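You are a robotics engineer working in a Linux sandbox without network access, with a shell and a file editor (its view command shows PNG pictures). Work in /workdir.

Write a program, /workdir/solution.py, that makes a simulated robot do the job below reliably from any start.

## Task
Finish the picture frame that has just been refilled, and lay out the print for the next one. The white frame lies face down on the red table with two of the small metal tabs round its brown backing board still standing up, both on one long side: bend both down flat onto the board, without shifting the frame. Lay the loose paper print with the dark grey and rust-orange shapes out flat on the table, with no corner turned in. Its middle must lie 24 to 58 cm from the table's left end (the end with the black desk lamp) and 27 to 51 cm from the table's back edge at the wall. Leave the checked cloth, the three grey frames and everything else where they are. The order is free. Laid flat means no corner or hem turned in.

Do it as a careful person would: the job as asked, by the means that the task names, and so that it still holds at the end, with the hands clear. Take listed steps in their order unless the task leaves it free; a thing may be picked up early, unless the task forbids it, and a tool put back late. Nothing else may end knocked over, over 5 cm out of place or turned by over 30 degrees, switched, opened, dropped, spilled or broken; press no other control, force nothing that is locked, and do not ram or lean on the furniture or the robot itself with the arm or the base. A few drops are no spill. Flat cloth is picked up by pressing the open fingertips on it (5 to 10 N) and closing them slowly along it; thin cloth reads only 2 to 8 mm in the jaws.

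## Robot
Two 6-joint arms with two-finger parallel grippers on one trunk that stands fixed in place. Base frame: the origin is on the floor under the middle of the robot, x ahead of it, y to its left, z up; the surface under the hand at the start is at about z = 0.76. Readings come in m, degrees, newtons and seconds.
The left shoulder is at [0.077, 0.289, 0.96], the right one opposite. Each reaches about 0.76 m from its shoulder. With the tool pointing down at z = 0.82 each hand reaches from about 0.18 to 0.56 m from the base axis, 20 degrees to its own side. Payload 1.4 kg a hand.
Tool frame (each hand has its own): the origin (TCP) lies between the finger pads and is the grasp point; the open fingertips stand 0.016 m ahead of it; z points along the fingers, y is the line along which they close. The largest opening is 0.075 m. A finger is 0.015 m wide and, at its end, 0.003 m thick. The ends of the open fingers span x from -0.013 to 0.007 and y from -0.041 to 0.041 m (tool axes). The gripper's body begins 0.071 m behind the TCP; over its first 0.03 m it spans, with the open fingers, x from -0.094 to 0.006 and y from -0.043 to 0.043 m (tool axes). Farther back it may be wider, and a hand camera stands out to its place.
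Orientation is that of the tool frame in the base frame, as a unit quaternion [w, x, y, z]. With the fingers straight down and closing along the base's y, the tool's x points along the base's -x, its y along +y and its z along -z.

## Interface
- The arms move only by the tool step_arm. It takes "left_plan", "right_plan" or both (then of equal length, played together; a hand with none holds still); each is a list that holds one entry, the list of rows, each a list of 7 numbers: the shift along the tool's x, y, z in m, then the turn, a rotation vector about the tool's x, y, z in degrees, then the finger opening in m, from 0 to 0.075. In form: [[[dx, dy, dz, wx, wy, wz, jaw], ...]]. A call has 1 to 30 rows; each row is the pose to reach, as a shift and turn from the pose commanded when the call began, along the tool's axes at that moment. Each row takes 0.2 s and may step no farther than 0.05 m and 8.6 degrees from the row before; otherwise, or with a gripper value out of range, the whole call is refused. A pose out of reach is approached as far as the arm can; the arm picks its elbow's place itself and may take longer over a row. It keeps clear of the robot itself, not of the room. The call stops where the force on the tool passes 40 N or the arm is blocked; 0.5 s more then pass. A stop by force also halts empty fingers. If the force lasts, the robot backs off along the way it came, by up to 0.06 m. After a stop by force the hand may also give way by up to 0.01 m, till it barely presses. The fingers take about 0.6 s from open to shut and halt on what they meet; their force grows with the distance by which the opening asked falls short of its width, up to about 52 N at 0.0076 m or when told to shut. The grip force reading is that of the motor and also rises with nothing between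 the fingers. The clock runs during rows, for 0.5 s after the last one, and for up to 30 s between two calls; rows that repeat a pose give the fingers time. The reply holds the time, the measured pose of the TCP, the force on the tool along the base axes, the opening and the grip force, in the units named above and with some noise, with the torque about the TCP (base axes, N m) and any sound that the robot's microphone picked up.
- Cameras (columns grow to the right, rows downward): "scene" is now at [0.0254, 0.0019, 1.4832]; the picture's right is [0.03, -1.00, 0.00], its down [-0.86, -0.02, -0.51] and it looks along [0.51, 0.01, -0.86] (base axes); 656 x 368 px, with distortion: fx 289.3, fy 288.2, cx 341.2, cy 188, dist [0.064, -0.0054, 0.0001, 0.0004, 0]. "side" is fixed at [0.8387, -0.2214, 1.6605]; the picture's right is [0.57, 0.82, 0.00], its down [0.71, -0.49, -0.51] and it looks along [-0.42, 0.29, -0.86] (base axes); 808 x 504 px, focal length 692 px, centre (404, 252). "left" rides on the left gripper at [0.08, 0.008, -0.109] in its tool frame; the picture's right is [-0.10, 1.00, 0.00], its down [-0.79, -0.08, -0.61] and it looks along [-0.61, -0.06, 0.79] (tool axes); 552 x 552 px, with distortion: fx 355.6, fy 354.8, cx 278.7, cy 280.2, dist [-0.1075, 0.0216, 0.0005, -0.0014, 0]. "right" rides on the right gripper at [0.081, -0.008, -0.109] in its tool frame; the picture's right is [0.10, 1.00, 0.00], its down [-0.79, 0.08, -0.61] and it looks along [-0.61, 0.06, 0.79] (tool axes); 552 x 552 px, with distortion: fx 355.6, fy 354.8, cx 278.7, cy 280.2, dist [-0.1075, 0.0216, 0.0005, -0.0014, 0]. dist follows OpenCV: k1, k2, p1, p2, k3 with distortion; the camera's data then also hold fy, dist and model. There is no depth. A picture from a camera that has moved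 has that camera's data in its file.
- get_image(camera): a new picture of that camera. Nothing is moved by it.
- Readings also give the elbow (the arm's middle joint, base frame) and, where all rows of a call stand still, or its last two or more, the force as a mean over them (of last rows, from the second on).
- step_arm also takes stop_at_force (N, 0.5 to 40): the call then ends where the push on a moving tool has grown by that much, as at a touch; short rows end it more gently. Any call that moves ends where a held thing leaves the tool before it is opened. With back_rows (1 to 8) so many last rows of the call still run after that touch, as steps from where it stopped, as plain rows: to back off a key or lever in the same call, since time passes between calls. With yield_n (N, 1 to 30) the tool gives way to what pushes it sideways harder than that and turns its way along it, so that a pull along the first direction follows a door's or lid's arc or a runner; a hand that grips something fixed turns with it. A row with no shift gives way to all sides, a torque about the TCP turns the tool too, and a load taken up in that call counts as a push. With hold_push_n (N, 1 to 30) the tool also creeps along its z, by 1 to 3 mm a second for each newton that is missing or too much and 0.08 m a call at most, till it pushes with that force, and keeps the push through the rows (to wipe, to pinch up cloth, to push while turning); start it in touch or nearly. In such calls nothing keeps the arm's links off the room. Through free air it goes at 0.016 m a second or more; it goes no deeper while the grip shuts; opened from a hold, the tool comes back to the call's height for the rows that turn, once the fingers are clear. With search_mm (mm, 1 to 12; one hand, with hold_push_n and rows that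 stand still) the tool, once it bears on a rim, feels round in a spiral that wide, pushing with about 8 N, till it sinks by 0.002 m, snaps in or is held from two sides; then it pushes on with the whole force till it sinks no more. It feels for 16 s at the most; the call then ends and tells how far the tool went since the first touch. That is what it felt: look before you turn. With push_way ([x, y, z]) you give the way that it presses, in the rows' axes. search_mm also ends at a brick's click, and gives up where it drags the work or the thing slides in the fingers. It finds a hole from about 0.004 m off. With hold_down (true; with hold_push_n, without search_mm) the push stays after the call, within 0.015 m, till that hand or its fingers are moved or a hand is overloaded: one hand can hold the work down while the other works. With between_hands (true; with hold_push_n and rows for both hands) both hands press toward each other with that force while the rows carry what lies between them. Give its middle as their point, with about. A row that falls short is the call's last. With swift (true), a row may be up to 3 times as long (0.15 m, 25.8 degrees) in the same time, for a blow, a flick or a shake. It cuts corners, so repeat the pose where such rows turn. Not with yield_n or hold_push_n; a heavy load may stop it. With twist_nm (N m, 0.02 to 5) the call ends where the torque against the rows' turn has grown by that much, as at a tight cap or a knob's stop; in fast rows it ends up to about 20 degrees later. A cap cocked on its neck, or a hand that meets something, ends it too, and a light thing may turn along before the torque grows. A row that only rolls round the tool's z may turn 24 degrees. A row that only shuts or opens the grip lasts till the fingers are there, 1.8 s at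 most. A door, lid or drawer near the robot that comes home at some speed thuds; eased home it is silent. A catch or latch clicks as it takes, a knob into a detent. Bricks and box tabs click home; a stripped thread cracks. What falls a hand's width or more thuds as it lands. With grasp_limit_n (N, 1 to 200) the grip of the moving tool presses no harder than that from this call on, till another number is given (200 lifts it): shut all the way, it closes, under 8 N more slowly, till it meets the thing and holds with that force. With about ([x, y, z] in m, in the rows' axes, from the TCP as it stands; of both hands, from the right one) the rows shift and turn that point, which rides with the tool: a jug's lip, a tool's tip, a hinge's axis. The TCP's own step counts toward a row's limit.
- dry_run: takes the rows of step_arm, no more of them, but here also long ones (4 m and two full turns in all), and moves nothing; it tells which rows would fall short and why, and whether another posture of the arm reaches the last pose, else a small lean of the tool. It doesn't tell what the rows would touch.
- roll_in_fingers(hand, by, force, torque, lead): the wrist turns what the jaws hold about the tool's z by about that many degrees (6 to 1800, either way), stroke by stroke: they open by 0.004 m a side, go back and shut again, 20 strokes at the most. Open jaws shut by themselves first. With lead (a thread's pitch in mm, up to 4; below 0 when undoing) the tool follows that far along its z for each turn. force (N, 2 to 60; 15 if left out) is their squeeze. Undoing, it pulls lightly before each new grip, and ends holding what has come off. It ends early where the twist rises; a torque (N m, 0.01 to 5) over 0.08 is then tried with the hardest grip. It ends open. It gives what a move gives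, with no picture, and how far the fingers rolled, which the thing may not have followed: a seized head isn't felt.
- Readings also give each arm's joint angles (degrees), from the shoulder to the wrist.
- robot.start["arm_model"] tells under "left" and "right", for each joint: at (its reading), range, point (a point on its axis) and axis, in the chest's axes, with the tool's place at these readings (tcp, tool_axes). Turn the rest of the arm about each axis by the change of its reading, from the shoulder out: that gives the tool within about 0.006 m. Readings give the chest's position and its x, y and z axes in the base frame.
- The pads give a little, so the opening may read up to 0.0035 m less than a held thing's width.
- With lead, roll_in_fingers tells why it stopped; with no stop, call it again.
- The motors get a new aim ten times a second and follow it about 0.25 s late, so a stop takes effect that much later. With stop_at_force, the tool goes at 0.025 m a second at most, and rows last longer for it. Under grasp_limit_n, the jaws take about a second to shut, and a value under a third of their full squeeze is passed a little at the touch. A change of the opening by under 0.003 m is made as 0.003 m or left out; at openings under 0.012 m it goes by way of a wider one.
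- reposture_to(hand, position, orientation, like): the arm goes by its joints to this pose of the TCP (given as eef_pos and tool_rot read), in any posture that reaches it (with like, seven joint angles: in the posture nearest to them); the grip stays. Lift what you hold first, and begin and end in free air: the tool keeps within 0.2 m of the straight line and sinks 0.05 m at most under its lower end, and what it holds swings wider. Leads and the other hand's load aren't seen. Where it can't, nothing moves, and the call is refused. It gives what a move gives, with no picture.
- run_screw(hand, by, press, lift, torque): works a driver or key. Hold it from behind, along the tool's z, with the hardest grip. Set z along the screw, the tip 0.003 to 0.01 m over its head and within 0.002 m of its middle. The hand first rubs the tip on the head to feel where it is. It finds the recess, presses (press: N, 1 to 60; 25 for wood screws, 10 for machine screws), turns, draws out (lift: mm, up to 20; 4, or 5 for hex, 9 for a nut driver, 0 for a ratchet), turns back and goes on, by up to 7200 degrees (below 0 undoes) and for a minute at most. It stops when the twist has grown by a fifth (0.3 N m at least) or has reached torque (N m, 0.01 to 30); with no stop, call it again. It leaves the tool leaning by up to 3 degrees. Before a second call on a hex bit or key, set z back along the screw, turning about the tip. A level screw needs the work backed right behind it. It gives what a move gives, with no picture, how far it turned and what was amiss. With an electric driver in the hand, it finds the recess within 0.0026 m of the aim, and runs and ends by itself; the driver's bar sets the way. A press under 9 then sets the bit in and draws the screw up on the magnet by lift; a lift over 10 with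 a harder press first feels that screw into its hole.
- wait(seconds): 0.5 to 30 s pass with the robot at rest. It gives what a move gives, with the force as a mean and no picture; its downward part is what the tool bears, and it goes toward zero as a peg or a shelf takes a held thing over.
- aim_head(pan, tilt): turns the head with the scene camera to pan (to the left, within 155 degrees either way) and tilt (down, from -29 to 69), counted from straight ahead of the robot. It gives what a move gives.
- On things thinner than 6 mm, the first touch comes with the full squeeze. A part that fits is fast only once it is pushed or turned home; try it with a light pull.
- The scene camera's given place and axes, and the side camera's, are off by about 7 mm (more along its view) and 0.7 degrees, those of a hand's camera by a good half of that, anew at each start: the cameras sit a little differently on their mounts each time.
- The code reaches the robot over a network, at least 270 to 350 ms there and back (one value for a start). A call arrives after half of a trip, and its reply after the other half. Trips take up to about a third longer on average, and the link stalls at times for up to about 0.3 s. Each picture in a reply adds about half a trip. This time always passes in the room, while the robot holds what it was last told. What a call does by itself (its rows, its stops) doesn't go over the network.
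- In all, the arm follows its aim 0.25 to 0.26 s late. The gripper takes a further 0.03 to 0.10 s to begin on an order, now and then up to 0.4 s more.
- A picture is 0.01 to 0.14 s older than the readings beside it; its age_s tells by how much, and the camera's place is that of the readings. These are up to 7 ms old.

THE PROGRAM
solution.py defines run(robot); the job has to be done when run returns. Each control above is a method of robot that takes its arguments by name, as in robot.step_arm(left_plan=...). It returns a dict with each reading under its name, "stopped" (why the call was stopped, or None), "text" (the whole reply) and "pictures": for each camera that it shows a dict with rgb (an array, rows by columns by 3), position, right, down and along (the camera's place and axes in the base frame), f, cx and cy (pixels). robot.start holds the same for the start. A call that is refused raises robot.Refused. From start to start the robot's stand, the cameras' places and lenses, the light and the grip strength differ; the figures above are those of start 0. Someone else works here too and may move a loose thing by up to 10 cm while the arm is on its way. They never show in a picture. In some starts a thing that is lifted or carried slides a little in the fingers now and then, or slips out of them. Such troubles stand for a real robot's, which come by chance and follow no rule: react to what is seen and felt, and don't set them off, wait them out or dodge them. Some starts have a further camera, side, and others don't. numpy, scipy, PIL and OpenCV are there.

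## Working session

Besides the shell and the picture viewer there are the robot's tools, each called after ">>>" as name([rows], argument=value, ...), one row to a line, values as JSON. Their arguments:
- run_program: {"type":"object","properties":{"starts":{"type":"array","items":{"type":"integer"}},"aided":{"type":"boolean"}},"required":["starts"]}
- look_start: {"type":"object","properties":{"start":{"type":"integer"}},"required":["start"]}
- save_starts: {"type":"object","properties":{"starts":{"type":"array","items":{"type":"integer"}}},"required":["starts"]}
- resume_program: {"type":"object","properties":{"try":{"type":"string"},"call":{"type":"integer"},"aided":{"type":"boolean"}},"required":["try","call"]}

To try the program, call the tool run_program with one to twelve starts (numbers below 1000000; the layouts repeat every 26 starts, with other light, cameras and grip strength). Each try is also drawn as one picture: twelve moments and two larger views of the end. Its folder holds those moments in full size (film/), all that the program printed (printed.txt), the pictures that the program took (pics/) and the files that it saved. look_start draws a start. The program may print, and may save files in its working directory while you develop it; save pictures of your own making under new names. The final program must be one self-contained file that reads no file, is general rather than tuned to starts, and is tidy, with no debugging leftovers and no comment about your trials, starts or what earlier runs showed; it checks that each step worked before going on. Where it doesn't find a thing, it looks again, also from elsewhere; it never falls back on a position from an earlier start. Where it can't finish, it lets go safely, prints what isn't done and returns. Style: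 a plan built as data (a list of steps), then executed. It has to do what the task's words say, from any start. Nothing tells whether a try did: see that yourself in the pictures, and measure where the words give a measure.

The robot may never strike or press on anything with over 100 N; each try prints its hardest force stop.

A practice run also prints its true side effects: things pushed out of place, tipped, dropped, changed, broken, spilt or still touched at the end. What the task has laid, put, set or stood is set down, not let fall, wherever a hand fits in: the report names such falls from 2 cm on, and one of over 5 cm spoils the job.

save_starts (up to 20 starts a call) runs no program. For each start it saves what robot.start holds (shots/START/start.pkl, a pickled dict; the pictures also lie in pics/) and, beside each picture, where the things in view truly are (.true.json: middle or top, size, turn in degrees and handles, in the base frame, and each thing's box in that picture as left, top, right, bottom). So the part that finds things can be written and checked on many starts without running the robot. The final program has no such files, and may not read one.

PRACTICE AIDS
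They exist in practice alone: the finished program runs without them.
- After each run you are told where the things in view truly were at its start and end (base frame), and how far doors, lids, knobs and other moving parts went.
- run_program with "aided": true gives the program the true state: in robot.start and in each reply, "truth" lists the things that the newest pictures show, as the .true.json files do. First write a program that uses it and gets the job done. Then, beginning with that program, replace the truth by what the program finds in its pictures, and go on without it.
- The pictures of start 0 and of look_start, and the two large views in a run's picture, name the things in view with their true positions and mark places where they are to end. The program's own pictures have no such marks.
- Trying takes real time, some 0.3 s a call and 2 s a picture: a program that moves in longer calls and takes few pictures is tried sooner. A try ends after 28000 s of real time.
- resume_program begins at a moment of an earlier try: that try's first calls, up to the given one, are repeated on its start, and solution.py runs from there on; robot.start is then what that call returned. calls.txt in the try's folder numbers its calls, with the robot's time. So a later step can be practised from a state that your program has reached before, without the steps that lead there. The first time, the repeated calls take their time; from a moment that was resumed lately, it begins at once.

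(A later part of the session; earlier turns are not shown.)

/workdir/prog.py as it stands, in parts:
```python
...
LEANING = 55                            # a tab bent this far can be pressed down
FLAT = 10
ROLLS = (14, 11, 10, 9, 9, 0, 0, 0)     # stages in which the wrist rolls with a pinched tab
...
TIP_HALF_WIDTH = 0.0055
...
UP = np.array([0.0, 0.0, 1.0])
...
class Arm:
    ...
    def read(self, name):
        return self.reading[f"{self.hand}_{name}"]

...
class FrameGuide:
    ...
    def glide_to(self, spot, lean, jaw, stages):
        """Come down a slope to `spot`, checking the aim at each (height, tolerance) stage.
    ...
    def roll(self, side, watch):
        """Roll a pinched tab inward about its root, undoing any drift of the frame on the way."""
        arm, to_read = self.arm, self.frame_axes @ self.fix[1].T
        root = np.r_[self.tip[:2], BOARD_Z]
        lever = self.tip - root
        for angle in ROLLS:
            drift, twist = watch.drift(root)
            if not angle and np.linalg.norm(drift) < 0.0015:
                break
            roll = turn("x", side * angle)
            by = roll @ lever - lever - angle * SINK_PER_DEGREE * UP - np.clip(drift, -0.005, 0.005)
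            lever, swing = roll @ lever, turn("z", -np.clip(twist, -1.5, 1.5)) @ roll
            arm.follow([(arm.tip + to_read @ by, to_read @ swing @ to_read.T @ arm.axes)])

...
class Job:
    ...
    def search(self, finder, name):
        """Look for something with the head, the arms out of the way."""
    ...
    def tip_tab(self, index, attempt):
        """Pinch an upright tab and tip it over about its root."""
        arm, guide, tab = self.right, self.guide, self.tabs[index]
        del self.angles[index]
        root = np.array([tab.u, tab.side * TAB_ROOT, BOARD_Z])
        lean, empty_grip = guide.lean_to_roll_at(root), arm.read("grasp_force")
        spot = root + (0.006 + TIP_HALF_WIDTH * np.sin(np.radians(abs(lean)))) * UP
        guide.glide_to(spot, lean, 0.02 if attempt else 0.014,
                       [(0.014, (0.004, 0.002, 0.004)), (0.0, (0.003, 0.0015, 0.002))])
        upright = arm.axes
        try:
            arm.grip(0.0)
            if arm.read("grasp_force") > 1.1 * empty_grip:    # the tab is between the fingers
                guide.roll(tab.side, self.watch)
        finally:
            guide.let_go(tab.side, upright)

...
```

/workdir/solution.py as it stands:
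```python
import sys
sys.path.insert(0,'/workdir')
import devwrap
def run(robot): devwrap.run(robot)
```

View /workdir/v/a.png

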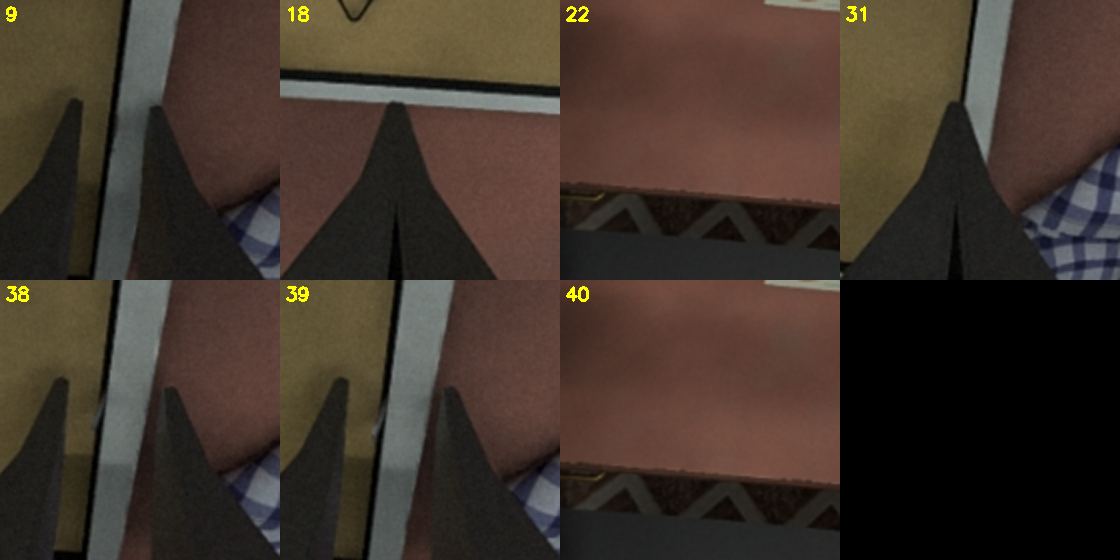

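```bash
cd /workdir && python - <<'EOF'
import glob,re,numpy as np
out=[]
for run in sorted(glob.glob('runs/02[3-7]*')+glob.glob('runs/03*')):
    try: L=open(run+'/log.txt').read().splitlines()
    except: continue
    cur=None
    for i,l in enumerate(L):
        m=re.search(r'\] r .*gap=([\d.]+) G=([\d.]+)',l)
        if m:
            gap,G=float(m.group(1)),float(m.group(2))
            if cur is not None:
                if gap>0.003: out.append((min(cur)/cur[0],max(cur)/cur[0],cur[0]/e,run[5:],cur));cur=None
                else: cur.append(G)
            elif gap<0.003 and i+2<len(L) and 'DRIFT' in L[i+2] and 'tip=' in L[i-1]: cur=[G]
            elif gap<0.003: e=G
out.sort()
for o in out[:8]: print('%.2f %.2f %.2f'%o[:3],*o[3:])
print(len(out),'pinch/empty',np.sort([o[2] for o in out]).round(2)[[0,1,2,3,len(out)//2,-1]])
EOF
```

```text
0.81 1.01 1.22 035_start9 [46.9, 46.0, 47.5, 38.3, 38.4, 38.4, 38.2, 38.3, 38.6]
0.83 1.03 1.31 035_start9 [46.7, 47.9, 38.7, 39.0, 38.6, 38.8, 38.8, 38.7, 38.6]
0.97 1.00 1.23 026_start6 [55.8, 55.1, 54.9, 54.0, 55.0, 55.4, 55.6, 55.7, 55.1]
0.97 1.00 1.22 025_start17 [53.8, 53.0, 53.1, 53.3, 52.2, 53.3, 53.1, 52.9, 52.2]
0.97 1.00 1.23 025_start17 [53.6, 52.2, 52.8, 52.8, 53.2, 52.8, 52.8, 53.4]
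0.98 1.00 1.23 034_start1011 [54.2, 53.4, 53.9, 53.7, 53.7, 53.8, 54.1, 52.9]
0.98 1.01 1.41 035_start1048 [50.3, 49.9, 50.6, 50.1, 49.6, 49.2, 49.6, 50.0]
0.98 1.00 1.22 023_start18 [55.2, 54.3, 54.4, 54.5, 54.0, 55.0, 54.6, 54.3, 54.6]
62 pinch/empty [1.18 1.19 1.19 1.19 1.23 1.43]
```

```bash
cd /workdir && python - <<'EOF'
s=open('prog.py').read()
def rep(a,b):
    global s
    assert s.count(a)==1,(s.count(a),a)
    s=s.replace(a,b)
rep('''        lever = self.tip - root
        for angle in ROLLS:
            drift''','''        lever, pinch = self.tip - root, arm.read("grasp_force")
        for angle in ROLLS:
            if arm.read("grasp_force") < 0.9 * pinch:    # the tab has slipped out
                break
            drift''')
rep('''        spot = root + (0.006 + TIP_HALF_WIDTH * np.sin(np.radians(abs(lean)))) * UP
        guide.glide_to(spot, lean, 0.02 if attempt else 0.014,
''','''        height, jaw = (0.004, 0.02) if attempt else (0.005, 0.014)    # then deeper and wider
        spot = root + (height + TIP_HALF_WIDTH * np.sin(np.radians(abs(lean)))) * UP
        guide.glide_to(spot, lean, jaw,
''')
open('prog.py','w').write(s)
EOF
python -c "import prog"
```

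```text
(no output)
```

>>> run_program(starts=[9,6,19,1003,1027,1078], aided=true)

```text
start 9: the program ran to its end; ended at 154 s after 111 calls; force stops 0; side effects: none; picture: runs/036_start9/film.png
truly, at the start (base frame, m): rust abstract print middle [0.711, 0.019, 0.761], its own corners [[0.567, 0.131, 0.761], [0.557, -0.079, 0.761], [0.854, -0.092, 0.761], [0.864, 0.118, 0.761]], 100% lying open; near left table part top [0.615, 0.32, 0.76], turned -90.0 degrees; white frame lower left tab middle [0.375, -0.234, 0.779], turned to 90.0 degrees (shut 0.0, open 92.0); white frame bottom tab middle [0.306, -0.34, 0.772], turned to -0.0 degrees (shut 0.0, open 92.0); white frame backing board middle [0.45, -0.34, 0.77], turned -90.0 degrees; white frame pane middle [0.45, -0.34, 0.768], turned -90.0 degrees; white picture frame middle [0.45, -0.34, 0.768], turned -90.0 degrees; white frame lower right tab middle [0.375, -0.44, 0.772], turned to -0.0 degrees (shut 0.0, open 92.0); right table drawer middle [0.447, -0.183, 0.671], slid to 0.0 (shut 0.0, open 0.34); white frame upper right tab middle [0.525, -0.44, 0.772], turned to -0.0 degrees (shut 0.0, open 92.0); checked cloth middle [0.599, -0.132, 0.766], its own corners [[0.664, -0.178, 0.765], [0.681, -0.206, 0.763], [0.686, -0.2, 0.761], [0.602, -0.121, 0.77]], 26% lying open
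truly, at the end (base frame, m): rust abstract print middle [0.627, 0.264, 0.76], its own corners [[0.478, 0.368, 0.76], [0.479, 0.158, 0.76], [0.776, 0.16, 0.76], [0.775, 0.37, 0.761]], 100% lying open; near left table part top [0.615, 0.32, 0.76], turned -90.0 degrees; white frame lower left tab middle [0.377, -0.241, 0.772], turned to -0.0 degrees (shut 0.0, open 92.0); white frame bottom tab middle [0.307, -0.341, 0.772], turned to -0.0 degrees (shut 0.0, open 92.0); white frame lower right tab middle [0.376, -0.441, 0.772], turned to -0.0 degrees (shut 0.0, open 92.0); white frame backing board middle [0.452, -0.34, 0.77], turned -90.0 degrees; white picture frame middle [0.452, -0.341, 0.768], turned -90.0 degrees; left table drawer middle [0.447, 0.39, 0.671], slid to 0.0 (shut 0.0, open 0.34); spray bottle middle [0.53, 0.65, 0.895], turned -80.0 degrees; dry-wipe marker middle [0.576, 0.546, 0.769], turned -108.0 degrees
truly, parts that move: white frame lower left tab turns from 0 (shut) to 92 (open) degrees: 90 at the start, -0 to 90 on the way, -0 at the end; white frame bottom tab turns from 0 (shut) to 92 (open) degrees: -0 at the start, -0 to -0 on the way, -0 at the end; white frame lower right tab turns from 0 (shut) to 92 (open) degrees: -0 at the start, -0 to -0 on the way, -0 at the end; right table drawer slides from 0 (shut) to 340 (open) mm: 0 at the start, 0 to 0 on the way, 0 at the end; white frame upper right tab turns from 0 (shut) to 92 (open) degrees: -0 at the start, -0 to -0 on the way, -0 at the end; left table drawer slides from 0 (shut) to 340 (open) mm: 0 at the start, 0 to 0 on the way, 0 at the end; spray bottle trigger turns from 0 (shut) to 20 (open) degrees: -0 at the start, -0 to -0 on the way, -0 at the end; white frame top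 tab turns from 0 (shut) to 92 (open) degrees: -0 at the start, -0 to -0 on the way, -0 at the end
Done.

start 6: the program ran to its end; ended at 148 s after 102 calls; force stops 0; side effects: none; picture: runs/036_start6/film.png
truly, at the start (base frame, m): rust abstract print middle [0.711, 0.019, 0.761], its own corners [[0.567, 0.131, 0.761], [0.557, -0.079, 0.761], [0.854, -0.092, 0.761], [0.864, 0.118, 0.761]], 100% lying open; near left table part top [0.615, 0.32, 0.76], turned -90.0 degrees; white frame lower left tab middle [0.375, -0.234, 0.779], turned to 90.0 degrees (shut 0.0, open 92.0); white frame bottom tab middle [0.306, -0.34, 0.772], turned to -0.0 degrees (shut 0.0, open 92.0); white frame backing board middle [0.45, -0.34, 0.77], turned -90.0 degrees; white frame pane middle [0.45, -0.34, 0.768], turned -90.0 degrees; white picture frame middle [0.45, -0.34, 0.768], turned -90.0 degrees; right table drawer middle [0.447, -0.183, 0.671], slid to 0.0 (shut 0.0, open 0.34); white frame lower right tab middle [0.375, -0.44, 0.772], turned to -0.0 degrees (shut 0.0, open 92.0); checked cloth middle [0.599, -0.132, 0.766], its own corners [[0.664, -0.178, 0.765], [0.681, -0.206, 0.763], [0.686, -0.2, 0.761], [0.602, -0.121, 0.77]], 26% lying open; white frame hanger ring middle [0.567, -0.34, 0.773], turned to -0.0 degrees (shut 0.0, open 165.0); white frame upper right tab middle [0.525, -0.44, 0.772], turned to -0.0 degrees (shut 0.0, open 92.0)
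truly, at the end (base frame, m): rust abstract print middle [0.635, 0.26, 0.76], its own corners [[0.486, 0.364, 0.76], [0.486, 0.154, 0.76], [0.783, 0.155, 0.76], [0.783, 0.365, 0.761]], 100% lying open; near left table part top [0.615, 0.32, 0.76], turned -90.0 degrees; white frame lower left tab middle [0.376, -0.239, 0.772], turned to -0.0 degrees (shut 0.0, open 92.0); white frame bottom tab middle [0.306, -0.34, 0.772], turned to -0.0 degrees (shut 0.0, open 92.0); white frame lower right tab middle [0.376, -0.44, 0.772], turned to -0.0 degrees (shut 0.0, open 92.0); white frame backing board middle [0.451, -0.339, 0.77], turned -90.0 degrees; white picture frame middle [0.451, -0.34, 0.768], turned -90.0 degrees; left table drawer middle [0.447, 0.39, 0.671], slid to 0.0 (shut 0.0, open 0.34); white frame hanger ring middle [0.568, -0.339, 0.773], turned to -0.0 degrees (shut 0.0, open 165.0); spray bottle middle [0.53, 0.65, 0.895], turned -80.0 degrees; dry-wipe marker middle [0.576, 0.546, 0.769], turned -108.0 degrees
truly, parts that move: white frame lower left tab turns from 0 (shut) to 92 (open) degrees: 90 at the start, -0 to 90 on the way, -0 at the end; white frame bottom tab turns from 0 (shut) to 92 (open) degrees: -0 at the start, -0 to -0 on the way, -0 at the end; right table drawer slides from 0 (shut) to 340 (open) mm: 0 at the start, 0 to 0 on the way, 0 at the end; white frame lower right tab turns from 0 (shut) to 92 (open) degrees: -0 at the start, -0 to -0 on the way, -0 at the end; white frame hanger ring turns from 0 (shut) to 165 (open) degrees: -0 at the start, -0 to -0 on the way, -0 at the end; white frame upper right tab turns from 0 (shut) to 92 (open) degrees: -0 at the start, -0 to -0 on the way, -0 at the end; left table drawer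 slides from 0 (shut) to 340 (open) mm: 0 at the start, 0 to 0 on the way, 0 at the end; spray bottle trigger turns from 0 (shut) to 20 (open) degrees: -0 at the start, -0 to -0 on the way, -0 at the end
Done.

start 19: the program ran to its end; ended at 148 s after 104 calls; force stops 0; side effects: none; picture: runs/036_start19/film.png
truly, at the start (base frame, m): rust abstract print middle [0.661, -0.03, 0.761], its own corners [[0.517, 0.081, 0.761], [0.507, -0.129, 0.761], [0.804, -0.142, 0.761], [0.814, 0.068, 0.761]], 100% lying open; near left table part top [0.565, 0.27, 0.76], turned -90.0 degrees; white frame upper left tab middle [0.475, -0.284, 0.779], turned to 90.0 degrees (shut 0.0, open 92.0); white frame backing board middle [0.4, -0.39, 0.77], turned -90.0 degrees; white frame bottom tab middle [0.256, -0.39, 0.772], turned to -0.0 degrees (shut 0.0, open 92.0); white frame pane middle [0.4, -0.39, 0.768], turned -90.0 degrees; white picture frame middle [0.4, -0.39, 0.768], turned -90.0 degrees; white frame lower right tab middle [0.325, -0.49, 0.772], turned to -0.0 degrees (shut 0.0, open 92.0); white frame hanger ring middle [0.517, -0.39, 0.773], turned to -0.0 degrees (shut 0.0, open 165.0); checked cloth middle [0.549, -0.182, 0.766], its own corners [[0.614, -0.228, 0.765], [0.631, -0.256, 0.763], [0.637, -0.25, 0.761], [0.552, -0.171, 0.77]], 26% lying open; right table drawer middle [0.397, -0.233, 0.671], slid to 0.0 (shut 0.0, open 0.34); white frame upper right tab middle [0.475, -0.49, 0.772], turned to -0.0 degrees (shut 0.0, open 92.0)
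truly, at the end (base frame, m): rust abstract print middle [0.573, 0.21, 0.76], its own corners [[0.433, 0.327, 0.76], [0.416, 0.118, 0.76], [0.712, 0.093, 0.76], [0.729, 0.303, 0.761]], 100% lying open; near left table part top [0.565, 0.27, 0.76], turned -90.0 degrees; white frame upper left tab middle [0.476, -0.29, 0.772], turned to -0.0 degrees (shut 0.0, open 92.0); white frame lower left tab middle [0.326, -0.29, 0.772], turned to -0.0 degrees (shut 0.0, open 92.0); white frame bottom tab middle [0.256, -0.39, 0.772], turned to -0.0 degrees (shut 0.0, open 92.0); white frame lower right tab middle [0.326, -0.49, 0.772], turned to -0.0 degrees (shut 0.0, open 92.0); white frame backing board middle [0.401, -0.39, 0.77], turned -90.0 degrees; white frame pane middle [0.401, -0.39, 0.768], turned -90.0 degrees; white picture frame middle [0.401, -0.39, 0.768], turned -90.0 degrees; white frame upper right tab middle [0.476, -0.491, 0.772], turned to -0.0 degrees (shut 0.0, open 92.0); white frame hanger ring middle [0.518, -0.391, 0.773], turned to -0.0 degrees (shut 0.0, open 165.0); spray bottle middle [0.48, 0.6, 0.895], turned -80.0 degrees; left table drawer middle [0.397, 0.34, 0.671], slid to 0.0 (shut 0.0, open 0.34); dry-wipe marker middle [0.526, 0.496, 0.769], turned -108.0 degrees; marker cap middle [0.575, 0.48, 0.769], turned -108.0 degrees; right table drawer middle [0.397, -0.233, 0.671], slid to 0.0 (shut 0.0, open 0.34)
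truly, parts that move: white frame upper left tab turns from 0 (shut) to 92 (open) degrees: 90 at the start, -0 to 90 on the way, -0 at the end; white frame bottom tab turns from 0 (shut) to 92 (open) degrees: -0 at the start, -0 to -0 on the way, -0 at the end; white frame lower right tab turns from 0 (shut) to 92 (open) degrees: -0 at the start, -0 to -0 on the way, -0 at the end; white frame hanger ring turns from 0 (shut) to 165 (open) degrees: -0 at the start, -0 to -0 on the way, -0 at the end; right table drawer slides from 0 (shut) to 340 (open) mm: 0 at the start, 0 to 0 on the way, 0 at the end; white frame upper right tab turns from 0 (shut) to 92 (open) degrees: -0 at the start, -0 to -0 on the way, -0 at the end; spray bottle trigger turns from 0 (shut) to 20 (open) degrees: -0 at the start, -0 to -0 on the way, -0 at the end; left table drawer slides from 0 (shut) to 340 (open) mm: 0 at the start, 0 to 0 on the way, 0 at the end
Done.

start 1003: the program ran to its end; ended at 147 s after 102 calls; force stops 0; side effects: none; picture: runs/036_start1003/film.png
truly, at the start (base frame, m): rust abstract print middle [0.611, -0.031, 0.761], its own corners [[0.467, 0.081, 0.761], [0.457, -0.129, 0.761], [0.754, -0.142, 0.761], [0.764, 0.068, 0.761]], 100% lying open; near left table part top [0.515, 0.27, 0.76], turned -90.0 degrees; white frame upper left tab middle [0.425, -0.284, 0.779], turned to 90.0 degrees (shut 0.0, open 92.0); white frame lower left tab middle [0.275, -0.284, 0.779], turned to 90.0 degrees (shut 0.0, open 92.0); white frame backing board middle [0.35, -0.39, 0.77], turned -90.0 degrees; white frame pane middle [0.35, -0.39, 0.768], turned -90.0 degrees; white picture frame middle [0.35, -0.39, 0.768], turned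 -90.0 degrees; white frame bottom tab middle [0.206, -0.39, 0.772], turned to -0.0 degrees (shut 0.0, open 92.0); white frame top tab middle [0.494, -0.435, 0.772], turned to -0.0 degrees (shut 0.0, open 92.0); white frame upper right tab middle [0.425, -0.49, 0.772], turned to -0.0 degrees (shut 0.0, open 92.0); white frame lower right tab middle [0.275, -0.49, 0.772], turned to -0.0 degrees (shut 0.0, open 92.0); checked cloth middle [0.499, -0.182, 0.766], its own corners [[0.564, -0.228, 0.765], [0.581, -0.256, 0.763], [0.586, -0.25, 0.761], [0.502, -0.171, 0.77]], 26% lying open
truly, at the end (base frame, m): rust abstract print middle [0.538, 0.209, 0.76], its own corners [[0.392, 0.318, 0.76], [0.386, 0.108, 0.76], [0.683, 0.1, 0.76], [0.689, 0.31, 0.761]], 100% lying open; near left table part top [0.515, 0.27, 0.76], turned -90.0 degrees; white frame upper left tab middle [0.425, -0.29, 0.772], turned to -0.0 degrees (shut 0.0, open 92.0); white frame lower left tab middle [0.275, -0.29, 0.772], turned to -0.0 degrees (shut 0.0, open 92.0); white frame lower right tab middle [0.275, -0.491, 0.772], turned to -0.0 degrees (shut 0.0, open 92.0); white frame bottom tab middle [0.206, -0.39, 0.772], turned to -0.0 degrees (shut 0.0, open 92.0); white frame backing board middle [0.349, -0.39, 0.77], turned -90.0 degrees; white frame pane middle [0.35, -0.39, 0.768], turned -90.0 degrees; white picture frame middle [0.35, -0.39, 0.768], turned -90.0 degrees; white frame upper right tab middle [0.425, -0.491, 0.772], turned to -0.0 degrees (shut 0.0, open 92.0); spray bottle trigger middle [0.424, 0.636, 0.985], turned to -0.0 degrees (shut 0.0, open 20.0); spray bottle middle [0.43, 0.6, 0.895], turned -80.0 degrees; dry-wipe marker middle [0.476, 0.496, 0.769],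 turned -108.0 degrees; marker cap middle [0.525, 0.48, 0.769], turned -108.0 degrees; tumbler middle [0.58, 0.51, 0.806], turned -90.0 degrees; checked cloth middle [0.499, -0.182, 0.766], its own corners [[0.564, -0.228, 0.765], [0.581, -0.256, 0.763], [0.586, -0.25, 0.761], [0.502, -0.171, 0.77]], 26% lying open
truly, parts that move: white frame upper left tab turns from 0 (shut) to 92 (open) degrees: 90 at the start, -0 to 90 on the way, -0 at the end; white frame lower left tab turns from 0 (shut) to 92 (open) degrees: 90 at the start, -0 to 90 on the way, -0 at the end; white frame bottom tab turns from 0 (shut) to 92 (open) degrees: -0 at the start, -0 to -0 on the way, -0 at the end; white frame top tab turns from 0 (shut) to 92 (open) degrees: -0 at the start, -0 to -0 on the way, -0 at the end; white frame upper right tab turns from 0 (shut) to 92 (open) degrees: -0 at the start, -0 to -0 on the way, -0 at the end; white frame lower right tab turns from 0 (shut) to 92 (open) degrees: -0 at the start, -0 to -0 on the way, -0 at the end; spray bottle trigger turns from 0 (shut) to 20 (open) degrees: -0 at the start, -0 to -0 on the way, -0 at the end; white frame hanger ring turns from 0 (shut) to 165 (open) degrees: -0 at the start, -0 to -0 on the way, -0 at the end
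Done.

start 1027: the program ran to its end; ended at 144 s after 105 calls; force stops 0; side effects: none; picture: runs/036_start1027/film.png
truly, at the start (base frame, m): rust abstract print middle [0.611, -0.031, 0.761], its own corners [[0.467, 0.081, 0.761], [0.457, -0.129, 0.761], [0.754, -0.142, 0.761], [0.764, 0.068, 0.761]], 100% lying open; near left table part top [0.515, 0.27, 0.76], turned -90.0 degrees; white frame upper left tab middle [0.425, -0.284, 0.779], turned to 90.0 degrees (shut 0.0, open 92.0); white frame backing board middle [0.35, -0.39, 0.77], turned -90.0 degrees; white frame pane middle [0.35, -0.39, 0.768], turned -90.0 degrees; white picture frame middle [0.35, -0.39, 0.768], turned -90.0 degrees; checked cloth middle [0.499, -0.182, 0.766], its own corners [[0.564, -0.228, 0.765], [0.581, -0.256, 0.763], [0.586, -0.25, 0.761], [0.502, -0.171, 0.77]], 26% lying open; white frame top tab middle [0.494, -0.435, 0.772], turned to -0.0 degrees (shut 0.0, open 92.0); white frame lower right tab middle [0.275, -0.49, 0.772], turned to -0.0 degrees (shut 0.0, open 92.0); white frame upper right tab middle [0.425, -0.49, 0.772], turned to -0.0 degrees (shut 0.0, open 92.0)
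truly, at the end (base frame, m): rust abstract print middle [0.538, 0.227, 0.76], its own corners [[0.388, 0.33, 0.76], [0.391, 0.12, 0.76], [0.688, 0.123, 0.76], [0.685, 0.333, 0.761]], 100% lying open; near left table part top [0.515, 0.27, 0.76], turned -90.0 degrees; white frame upper left tab middle [0.424, -0.288, 0.772], turned to -0.0 degrees (shut 0.0, open 92.0); white frame lower left tab middle [0.274, -0.288, 0.772], turned to -0.0 degrees (shut 0.0, open 92.0); white frame lower right tab middle [0.274, -0.489, 0.772], turned to -0.0 degrees (shut 0.0, open 92.0); white frame bottom tab middle [0.204, -0.388, 0.772], turned to -0.0 degrees (shut 0.0, open 92.0); white frame backing board middle [0.349, -0.388, 0.77], turned -90.0 degrees; white frame pane middle [0.349, -0.388, 0.768], turned -90.0 degrees; white picture frame middle [0.349, -0.388, 0.768], turned -90.0 degrees; white frame upper right tab middle [0.424, -0.489, 0.772], turned to -0.0 degrees (shut 0.0, open 92.0); white frame hanger ring middle [0.465, -0.388, 0.773], turned to -0.0 degrees (shut 0.0, open 165.0); spray bottle middle [0.43, 0.6, 0.895], turned -80.0 degrees; dry-wipe marker middle [0.476, 0.496, 0.769], turned -108.0 degrees; marker cap middle [0.525, 0.48, 0.769], turned -108.0 degrees; tumbler middle [0.58, 0.51, 0.806], turned -90.0 degrees; checked cloth middle [0.499, -0.182, 0.766], its own corners [[0.564, -0.228, 0.765], [0.581, -0.256, 0.763], [0.586, -0.25, 0.761], [0.502, -0.171, 0.77]], 26% lying open
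truly, parts that move: white frame upper left tab turns from 0 (shut) to 92 (open) degrees: 90 at the start, -0 to 90 on the way, -0 at the end; white frame top tab turns from 0 (shut) to 92 (open) degrees: -0 at the start, -0 to -0 on the way, -0 at the end; white frame lower right tab turns from 0 (shut) to 92 (open) degrees: -0 at the start, -0 to -0 on the way, -0 at the end; white frame upper right tab turns from 0 (shut) to 92 (open) degrees: -0 at the start, -0 to -0 on the way, -0 at the end; spray bottle trigger turns from 0 (shut) to 20 (open) degrees: -0 at the start, -0 to -0 on the way, -0 at the end; white frame lower left tab turns from 0 (shut) to 92 (open) degrees: 90 at the start, -0 to 90 on the way, -0 at the end; white frame bottom tab turns from 0 (shut) to 92 (open) degrees: -0 at the start, -0 to -0 on the way, -0 at the end; white frame hanger ring turns from 0 (shut) to 165 (open) degrees: -0 at the start, -0 to -0 on the way, -0 at the end
Done.

start 1078: the program ran to its end; ended at 143 s after 101 calls; force stops 0; side effects: none; picture: runs/036_start1078/film.png
truly, at the start (base frame, m): rust abstract print middle [0.711, 0.019, 0.761], its own corners [[0.567, 0.131, 0.761], [0.557, -0.079, 0.761], [0.854, -0.092, 0.761], [0.864, 0.118, 0.761]], 100% lying open; near left table part top [0.615, 0.32, 0.76], turned -90.0 degrees; white frame lower left tab middle [0.375, -0.234, 0.779], turned to 90.0 degrees (shut 0.0, open 92.0); white frame bottom tab middle [0.306, -0.34, 0.772], turned to -0.0 degrees (shut 0.0, open 92.0); white frame backing board middle [0.45, -0.34, 0.77], turned -90.0 degrees; white frame pane middle [0.45, -0.34, 0.768], turned -90.0 degrees; white picture frame middle [0.45, -0.34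, 0.768], turned -90.0 degrees; right table drawer middle [0.447, -0.183, 0.671], slid to 0.0 (shut 0.0, open 0.34); white frame lower right tab middle [0.375, -0.44, 0.772], turned to -0.0 degrees (shut 0.0, open 92.0); checked cloth middle [0.599, -0.132, 0.766], its own corners [[0.664, -0.178, 0.765], [0.681, -0.206, 0.763], [0.686, -0.2, 0.761], [0.602, -0.121, 0.77]], 26% lying open; white frame upper right tab middle [0.525, -0.44, 0.772], turned to -0.0 degrees (shut 0.0, open 92.0)
truly, at the end (base frame, m): rust abstract print middle [0.628, 0.256, 0.76], its own corners [[0.482, 0.363, 0.76], [0.478, 0.153, 0.76], [0.775, 0.148, 0.76], [0.779, 0.358, 0.761]], 100% lying open; near left table part top [0.615, 0.32, 0.76], turned -90.0 degrees; white frame lower left tab middle [0.376, -0.24, 0.772], turned to -0.0 degrees (shut 0.0, open 92.0); white frame bottom tab middle [0.306, -0.34, 0.772], turned to -0.0 degrees (shut 0.0, open 92.0); white frame backing board middle [0.45, -0.341, 0.77], turned -90.0 degrees; white picture frame middle [0.45, -0.341, 0.768], turned -90.0 degrees; left table drawer middle [0.447, 0.39, 0.671], slid to 0.0 (shut 0.0, open 0.34); spray bottle middle [0.53, 0.65, 0.895], turned -80.0 degrees; dry-wipe marker middle [0.576, 0.546, 0.769], turned -108.0 degrees
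truly, parts that move: white frame lower left tab turns from 0 (shut) to 92 (open) degrees: 90 at the start, -0 to 90 on the way, -0 at the end; white frame bottom tab turns from 0 (shut) to 92 (open) degrees: -0 at the start, -0 to -0 on the way, -0 at the end; right table drawer slides from 0 (shut) to 340 (open) mm: 0 at the start, 0 to 0 on the way, 0 at the end; white frame lower right tab turns from 0 (shut) to 92 (open) degrees: -0 at the start, -0 to -0 on the way, -0 at the end; white frame upper right tab turns from 0 (shut) to 92 (open) degrees: -0 at the start, -0 to -0 on the way, -0 at the end; left table drawer slides from 0 (shut) to 340 (open) mm: 0 at the start, 0 to 0 on the way, 0 at the end; spray bottle trigger turns from 0 (shut) to 20 (open) degrees: -0 at the start, -0 to -0 on the way, -0 at the end; white frame top tab turns from 0 (shut) to 92 (open) degrees: -0 at the start, -0 to -0 on the way, -0 at the end
Done.
```

```bash
cd /workdir && cp prog.py prog_v7.py; python fr.py 036 | cut -c1-230; awk 'length>100' prog.py | wc -l; python -m pyflakes prog.py 2>&1 | head
```

```text
036_start6 turn=[ 2.1 -0.5  2.4] 
   tip_t 3x(72.3 105.1 3.5) G54.9/46.4 d(0.2,-1.4,-0.1) d(0.6,-1.3,-0.2) d(1.1,-1.7,-0.3) d(1.1,-1.8,-0.3) d(0.9,-1.6,-0.3) d(0.8,-1.4,-0.3) d(0.8,-1.4,-0.3) d(0.8,-1.3,-0.3) [l=90.0,u=41.7 seen 41 fr(0,-1,0)] 
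   press 3x(74.4 97.6 12.8) F17.1 [l=90.0,u=-0.0 seen 3 fr(0,-1,0)] 
   tip_t 4x(-75.8 106.6 0.9) G57.3/45.8 d(0.9,-0.6,-0.2) d(0.9,-0.8,-0.2) d(0.6,-2.0,-0.1) d(0.7,-2.1,-0.1) d(0.8,-1.8,-0.2) d(1.3,0.6,-0.1) [l=39.5,u=-0.0 seen 41 fr(1,0,0)] 
   press 2x(-78.3 98.3 10.2) F19.7 [l=-0.0,u=-0.0 seen 3 fr(1,0,0)] d(0.7,0.2,0.0) 
   slide F4.8 F7.6 pr=[0.635, 0.26] seen[0.6367, 0.269 ] 
   Done.
036_start9 turn=[-0.3  4.6  2.2] 
   tip_t 3x(75.1 106.1 2.9) G46.5/35.2 d(-0.0,-0.8,-0.0) d(1.3,-1.6,-0.4) d(1.8,-1.2,-0.4) d(3.7,0.8,-0.6) d(3.4,1.7,-0.5) d(3.2,3.2,-0.2) d(3.2,3.2,-0.2) d(-0.5,4.0,0.4) [l=90.0,u=40.7 seen 41 fr(0,3,1)] 
   press 3x(74.7 98.0 10.2) F15.6 [l=90.0,u=-0.0 seen 1 fr(0,3,1)] 
   tip_t 5x(-73.1 106.8 1.2) G48.0/39.0 d(-1.4,1.7,0.6) d(-0.9,1.7,0.6) d(-0.4,1.8,0.5) d(0.5,3.1,0.2) d(2.3,4.7,-0.3) d(2.5,4.7,-0.3) d(2.7,1.3,-0.3) d(2.7,-0.8,-0.3) [l=37.5,u=-0.0 seen 40 fr(2,-1,0)] 
   press 3x(-76.3 97.4 10.3) F18.8 [l=-0.0,u=-0.0 seen 1 fr(2,-1,0)] d(2.0,-1.2,-0.3) 
   slide F5.0 F7.4 pr=[0.627, 0.264] seen[0.6425, 0.2557] 
   Done.
036_start19 turn=[-0.3  1.1  4.1] 
   tip_t 3x(73.6 107.2 1.2) G49.3/40.5 d(0.0,0.1,0.0) d(0.7,-0.9,-0.2) d(0.8,-0.9,-0.2) d(0.8,-0.9,-0.2) d(0.8,-0.9,-0.2) d(1.0,-0.3,-0.2) [u=38.3 seen 39 fr(1,0,0)] 
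   press 5x(75.3 96.2 9.6) F16.7 [u=-0.0 seen 1 fr(1,0,0)] 
   tip_t 4x(-75.0 107.6 1.3) G49.6/39.7 d(1.0,0.6,-0.2) d(1.1,0.1,-0.2) d(1.2,0.1,-0.2) d(1.2,0.1,-0.2) d(1.2,0.1,-0.2) d(1.2,0.1,-0.2) [l=38.3,u=-0.0 seen 40 fr(1,0,0)] 
   press 4x(-75.2 96.8 10.6) F20.3 [l=-0.0,u=-0.0 seen 1 fr(1,0,0)] d(0.8,-0.1,-0.2) 
   slide F5.6 F9.5 pr=[0.573, 0.21] seen[0.5763, 0.2114] 
   Done.
036_start1003 turn=[ 0.5 -1.  -2.7] 
   tip_t 3x(74.7 106.7 1.1) G56.5/39.3 d(-0.0,0.0,0.0) d(1.3,-0.6,-0.2) d(1.3,-0.7,-0.2) d(1.2,-0.8,-0.2) d(1.2,-0.7,-0.2) d(1.1,-0.8,-0.2) [u=38.5 seen 40 fr(1,-1,0)] 
   press 4x(75.1 97.2 11.5) F18.0 [u=-0.0 seen 3 fr(1,-1,0)] 
   tip_t 4x(-74.4 107.0 1.9) G56.4/46.0 d(1.1,-0.1,-0.3) d(1.8,-0.4,-0.3) d(2.0,-0.4,-0.4) d(1.9,-0.4,-0.3) d(1.9,-0.4,-0.3) d(1.6,-0.4,-0.3) d(1.5,-0.4,-0.3) d(-0.0,-0.3,-0.1) [l=37.9,u=-0.0 seen 40 fr(0,0,0)] 
   press 2x(-76.6 97.6 12.2) F20.6 [l=-0.0,u=-0.0 seen 3 fr(0,0,0)] d(-0.1,-0.3,-0.0) 
   slide F5.5 F8.8 cl=[0.499, -0.182] pr=[0.538, 0.209] seen[0.5395, 0.2191] 
   Done.
036_start1027 turn=[-0.7 -1.  -0.7] 
   tip_t 4x(74.8 106.4 2.6) G48.4/40.1 d(-0.4,-0.1,0.1) d(0.2,-0.7,-0.1) d(0.8,-1.4,-0.3) d(0.9,-1.4,-0.4) d(0.9,-1.4,-0.3) d(0.8,-1.3,-0.4) [u=39.7 seen 40 fr(0,-1,0)] 
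   press 3x(74.8 97.3 10.6) F18.6 [u=-0.0 seen 3 fr(0,-1,0)] 
   tip_t 3x(-78.1 106.0 0.4) G49.0/40.3 d(0.9,-1.0,-0.2) d(1.4,-1.3,-0.3) d(1.4,-1.3,-0.3) d(1.4,-1.2,-0.2) d(0.7,0.1,-0.3) d(-1.0,2.2,-0.1) d(-1.0,2.2,-0.1) d(-1.1,2.1,-0.1) [l=37.5,u=-0.0 seen 38 fr(-1,2,0)] 
   press 4x(-75.3 97.2 11.3) F21.0 [l=-0.0,u=-0.0 seen 1 fr(-1,2,0)] d(-1.3,1.8,-0.1) 
   slide F4.2 F9.2 cl=[0.499, -0.182] pr=[0.538, 0.227] seen[0.549, 0.218] 
   Done.
036_start1078 turn=[-0.1 -1.6 -1. ] 
   tip_t 4x(72.1 106.3 1.4) G54.0/32.3 d(0.1,-0.7,0.0) d(1.8,-2.6,-0.5) d(1.8,-2.5,-0.6) d(1.4,-2.3,-0.5) d(0.2,-0.9,-0.2) d(-0.2,-0.3,-0.1) [l=90.0,u=39.8 seen 39 fr(-1,0,0)] 
   press 3x(72.1 97.1 9.7) F16.3 [l=90.0,u=-0.0 seen 3 fr(0,0,0)] 
   tip_t 4x(-73.6 107.1 1.5) G54.8/44.6 d(-0.2,0.7,-0.1) d(-0.2,-0.6,-0.0) d(0.2,-1.2,-0.0) d(0.4,-1.6,-0.1) d(0.5,-1.6,-0.1) d(0.8,-0.4,-0.3) [l=38.1,u=-0.0 seen 40 fr(0,-1,0)] 
   press 3x(-75.4 97.3 9.9) F19.0 [l=-0.0,u=-0.0 seen 1 fr(0,-1,0)] d(0.3,-0.8,-0.3) 
   slide F4.9 F7.4 pr=[0.628, 0.256] seen[0.6286, 0.2579] 
   Done.
0
python3.13: No module named pyflakes
```

```bash
cd /workdir && sed -i 's/^FLAT = 10$/FLAT = 8/' prog.py && cp solution.py solution_dev.py && cp prog.py solution.py && cp prog.py prog_v8.py && python -c "print([(s,s%26) for s in (2002,2005,2008,2011,2003,2006,2009,2017,2004,2020,2024,2014)])"
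```

```text
[(2002, 0), (2005, 3), (2008, 6), (2011, 9), (2003, 1), (2006, 4), (2009, 7), (2017, 15), (2004, 2), (2020, 18), (2024, 22), (2014, 12)]
```

>>> run_program(starts=[2002,2005,2008,2011,2003,2006,2009,2017,2004,2020,2024,2014])

```text
start 2002: the program ran to its end; ended at 145 s after 105 calls; force stops 0; side effects: none; picture: runs/037_start2002/film.png
truly, at the start (base frame, m): rust abstract print middle [0.711, 0.019, 0.761], its own corners [[0.567, 0.131, 0.761], [0.557, -0.079, 0.761], [0.854, -0.092, 0.761], [0.864, 0.118, 0.761]], 100% lying open; near left table part top [0.615, 0.32, 0.76], turned -90.0 degrees; white frame bottom tab middle [0.306, -0.34, 0.772], turned to -0.0 degrees (shut 0.0, open 92.0); white frame backing board middle [0.45, -0.34, 0.77], turned -90.0 degrees; white picture frame middle [0.45, -0.34, 0.768], turned -90.0 degrees; white frame lower right tab middle [0.375, -0.44, 0.772], turned to -0.0 degrees (shut 0.0, open 92.0); right table drawer middle [0.447, -0.183, 0.671], slid to 0.0 (shut 0.0, open 0.34); checked cloth middle [0.599, -0.132, 0.766], its own corners [[0.664, -0.178, 0.765], [0.681, -0.206, 0.763], [0.686, -0.2, 0.761], [0.602, -0.121, 0.77]], 26% lying open; white frame upper right tab middle [0.525, -0.44, 0.772], turned to -0.0 degrees (shut 0.0, open 92.0)
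truly, at the end (base frame, m): rust abstract print middle [0.639, 0.292, 0.76], its own corners [[0.499, 0.407, 0.76], [0.484, 0.198, 0.76], [0.78, 0.176, 0.76], [0.795, 0.386, 0.761]], 100% lying open; near left table part top [0.615, 0.32, 0.76], turned -90.0 degrees; white frame lower left tab middle [0.375, -0.24, 0.772], turned to -0.0 degrees (shut 0.0, open 92.0); white frame bottom tab middle [0.306, -0.34, 0.772], turned to -0.0 degrees (shut 0.0, open 92.0); white frame backing board middle [0.448, -0.341, 0.77], turned -90.0 degrees; white picture frame middle [0.45, -0.34, 0.768], turned -90.0 degrees; left table drawer middle [0.447, 0.39, 0.671], slid to 0.0 (shut 0.0, open 0.34); spray bottle middle [0.53, 0.65, 0.895], turned -80.0 degrees; dry-wipe marker middle [0.576, 0.546, 0.769], turned -108.0 degrees
truly, parts that move: white frame bottom tab turns from 0 (shut) to 92 (open) degrees: -0 at the start, -0 to -0 on the way, -0 at the end; white frame lower right tab turns from 0 (shut) to 92 (open) degrees: -0 at the start, -0 to -0 on the way, -0 at the end; right table drawer slides from 0 (shut) to 340 (open) mm: 0 at the start, 0 to 0 on the way, 0 at the end; white frame upper right tab turns from 0 (shut) to 92 (open) degrees: -0 at the start, -0 to -0 on the way, -0 at the end; left table drawer slides from 0 (shut) to 340 (open) mm: 0 at the start, 0 to 0 on the way, 0 at the end; spray bottle trigger turns from 0 (shut) to 20 (open) degrees: -0 at the start, -0 to -0 on the way, -0 at the end; white frame lower left tab turns from 0 (shut) to 92 (open) degrees: 90 at the start, -0 to 90 on the way, -0 at the end; white frame top tab turns from 0 (shut) to 92 (open) degrees: -0 at the start, -0 to -0 on the way, -0 at the end
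Done.

start 2005: the program ran to its end; ended at 147 s after 109 calls; force stops 0; side effects: none; picture: runs/037_start2005/film.png
truly, at the start (base frame, m): rust abstract print middle [0.711, 0.019, 0.761], its own corners [[0.567, 0.131, 0.761], [0.557, -0.079, 0.761], [0.854, -0.092, 0.761], [0.864, 0.118, 0.761]], 100% lying open; near left table part top [0.615, 0.32, 0.76], turned -90.0 degrees; white frame upper left tab middle [0.525, -0.234, 0.779], turned to 90.0 degrees (shut 0.0, open 92.0); white frame bottom tab middle [0.306, -0.34, 0.772], turned to -0.0 degrees (shut 0.0, open 92.0); white frame backing board middle [0.45, -0.34, 0.77], turned -90.0 degrees; white frame pane middle [0.45, -0.34, 0.768], turned -90.0 degrees; white picture frame middle [0.45, -0.34, 0.768], turned -90.0 degrees; white frame lower right tab middle [0.375, -0.44, 0.772], turned to -0.0 degrees (shut 0.0, open 92.0); right table drawer middle [0.447, -0.183, 0.671], slid to 0.0 (shut 0.0, open 0.34); checked cloth middle [0.599, -0.132, 0.766], its own corners [[0.664, -0.178, 0.765], [0.681, -0.206, 0.763], [0.686, -0.2, 0.761], [0.602, -0.121, 0.77]], 26% lying open; white frame upper right tab middle [0.525, -0.44, 0.772], turned to -0.0 degrees (shut 0.0, open 92.0); left table drawer middle [0.447, 0.39, 0.671], slid to 0.0 (shut 0.0, open 0.34)
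truly, at the end (base frame, m): rust abstract print middle [0.633, 0.267, 0.76], its own corners [[0.499, 0.39, 0.76], [0.473, 0.181, 0.76], [0.767, 0.144, 0.76], [0.794, 0.352, 0.761]], 100% lying open; near left table part top [0.615, 0.32, 0.76], turned -90.0 degrees; white frame upper left tab middle [0.526, -0.24, 0.772], turned to -0.0 degrees (shut 0.0, open 92.0); white frame lower left tab middle [0.376, -0.239, 0.772], turned to -0.0 degrees (shut 0.0, open 92.0); white frame lower right tab middle [0.375, -0.439, 0.772], turned to -0.0 degrees (shut 0.0, open 92.0); white frame bottom tab middle [0.306, -0.338, 0.772], turned to -0.0 degrees (shut 0.0, open 92.0); white frame backing board middle [0.449, -0.339, 0.77], turned -90.0 degrees; white picture frame middle [0.45, -0.339, 0.768], turned -90.0 degrees; left table drawer middle [0.447, 0.39, 0.671], slid to 0.0 (shut 0.0, open 0.34); spray bottle middle [0.53, 0.65, 0.895], turned -80.0 degrees; dry-wipe marker middle [0.576, 0.546, 0.769], turned -108.0 degrees
truly, parts that move: white frame upper left tab turns from 0 (shut) to 92 (open) degrees: 90 at the start, -0 to 90 on the way, -0 at the end; white frame bottom tab turns from 0 (shut) to 92 (open) degrees: -0 at the start, -0 to -0 on the way, -0 at the end; white frame lower right tab turns from 0 (shut) to 92 (open) degrees: -0 at the start, -0 to -0 on the way, -0 at the end; right table drawer slides from 0 (shut) to 340 (open) mm: 0 at the start, 0 to 0 on the way, 0 at the end; white frame upper right tab turns from 0 (shut) to 92 (open) degrees: -0 at the start, -0 to -0 on the way, -0 at the end; left table drawer slides from 0 (shut) to 340 (open) mm: 0 at the start, 0 to 0 on the way, 0 at the end; spray bottle trigger turns from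 0 (shut) to 20 (open) degrees: -0 at the start, -0 to -0 on the way, -0 at the end; white frame lower left tab turns from 0 (shut) to 92 (open) degrees: 90 at the start, -0 to 90 on the way, -0 at the end
Done.

start 2008: the program ran to its end; ended at 139 s after 100 calls; force stops 0; side effects: none; picture: runs/037_start2008/film.png
truly, at the start (base frame, m): rust abstract print middle [0.711, 0.019, 0.761], its own corners [[0.567, 0.131, 0.761], [0.557, -0.079, 0.761], [0.854, -0.092, 0.761], [0.864, 0.118, 0.761]], 100% lying open; near left table part top [0.615, 0.32, 0.76], turned -90.0 degrees; white frame lower left tab middle [0.375, -0.234, 0.779], turned to 90.0 degrees (shut 0.0, open 92.0); white frame bottom tab middle [0.306, -0.34, 0.772], turned to -0.0 degrees (shut 0.0, open 92.0); white frame backing board middle [0.45, -0.34, 0.77], turned -90.0 degrees; white frame pane middle [0.45, -0.34, 0.768], turned -90.0 degrees; white picture frame middle [0.45, -0.34, 0.768], turned -90.0 degrees; white frame lower right tab middle [0.375, -0.44, 0.772], turned to -0.0 degrees (shut 0.0, open 92.0); right table drawer middle [0.447, -0.183, 0.671], slid to 0.0 (shut 0.0, open 0.34); white frame upper right tab middle [0.525, -0.44, 0.772], turned to -0.0 degrees (shut 0.0, open 92.0); checked cloth middle [0.599, -0.132, 0.766], its own corners [[0.664, -0.178, 0.765], [0.681, -0.206, 0.763], [0.686, -0.2, 0.761], [0.602, -0.121, 0.77]], 26% lying open
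truly, at the end (base frame, m): rust abstract print middle [0.636, 0.271, 0.76], its own corners [[0.49, 0.379, 0.76], [0.485, 0.17, 0.76], [0.782, 0.162, 0.76], [0.787, 0.372, 0.761]], 100% lying open; near left table part top [0.615, 0.32, 0.76], turned -90.0 degrees; white frame lower left tab middle [0.376, -0.239, 0.772], turned to -0.0 degrees (shut 0.0, open 92.0); white frame bottom tab middle [0.306, -0.339, 0.772], turned to -0.0 degrees (shut 0.0, open 92.0); white frame lower right tab middle [0.375, -0.44, 0.772], turned to -0.0 degrees (shut 0.0, open 92.0); white frame backing board middle [0.45, -0.338, 0.77], turned -90.0 degrees; white picture frame middle [0.45, -0.339, 0.768], turned -90.0 degrees; left table drawer middle [0.447, 0.39, 0.671], slid to 0.0 (shut 0.0, open 0.34); spray bottle middle [0.53, 0.65, 0.895], turned -80.0 degrees; dry-wipe marker middle [0.576, 0.546, 0.769], turned -108.0 degrees
truly, parts that move: white frame lower left tab turns from 0 (shut) to 92 (open) degrees: 90 at the start, -0 to 90 on the way, -0 at the end; white frame bottom tab turns from 0 (shut) to 92 (open) degrees: -0 at the start, -0 to -0 on the way, -0 at the end; white frame lower right tab turns from 0 (shut) to 92 (open) degrees: -0 at the start, -0 to -0 on the way, -0 at the end; right table drawer slides from 0 (shut) to 340 (open) mm: 0 at the start, 0 to 0 on the way, 0 at the end; white frame upper right tab turns from 0 (shut) to 92 (open) degrees: -0 at the start, -0 to -0 on the way, -0 at the end; left table drawer slides from 0 (shut) to 340 (open) mm: 0 at the start, 0 to 0 on the way, 0 at the end; spray bottle trigger turns from 0 (shut) to 20 (open) degrees: -0 at the start, -0 to -0 on the way, -0 at the end; white frame hanger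 ring turns from 0 (shut) to 165 (open) degrees: -0 at the start, -0 to -0 on the way, -0 at the end
Done.

start 2011: the program ran to its end; ended at 159 s after 113 calls; force stops 0; side effects: none; picture: runs/037_start2011/film.png
truly, at the start (base frame, m): rust abstract print middle [0.711, 0.019, 0.761], its own corners [[0.567, 0.131, 0.761], [0.557, -0.079, 0.761], [0.854, -0.092, 0.761], [0.864, 0.118, 0.761]], 100% lying open; near left table part top [0.615, 0.32, 0.76], turned -90.0 degrees; white frame lower left tab middle [0.375, -0.234, 0.779], turned to 90.0 degrees (shut 0.0, open 92.0); white frame bottom tab middle [0.306, -0.34, 0.772], turned to -0.0 degrees (shut 0.0, open 92.0); white frame backing board middle [0.45, -0.34, 0.77], turned -90.0 degrees; white frame pane middle [0.45, -0.34, 0.768], turned -90.0 degrees; white picture frame middle [0.45, -0.34, 0.768], turned -90.0 degrees; white frame lower right tab middle [0.375, -0.44, 0.772], turned to -0.0 degrees (shut 0.0, open 92.0); white frame hanger ring middle [0.567, -0.34, 0.773], turned to -0.0 degrees (shut 0.0, open 165.0); right table drawer middle [0.447, -0.183, 0.671], slid to 0.0 (shut 0.0, open 0.34); white frame upper right tab middle [0.525, -0.44, 0.772], turned to -0.0 degrees (shut 0.0, open 92.0); checked cloth middle [0.599, -0.132, 0.766], its own corners [[0.664, -0.178, 0.765], [0.681, -0.206, 0.763], [0.686, -0.2, 0.761], [0.602, -0.121, 0.77]], 26% lying open; white frame top tab middle [0.594, -0.385, 0.772], turned to -0.0 degrees (shut 0.0, open 92.0)
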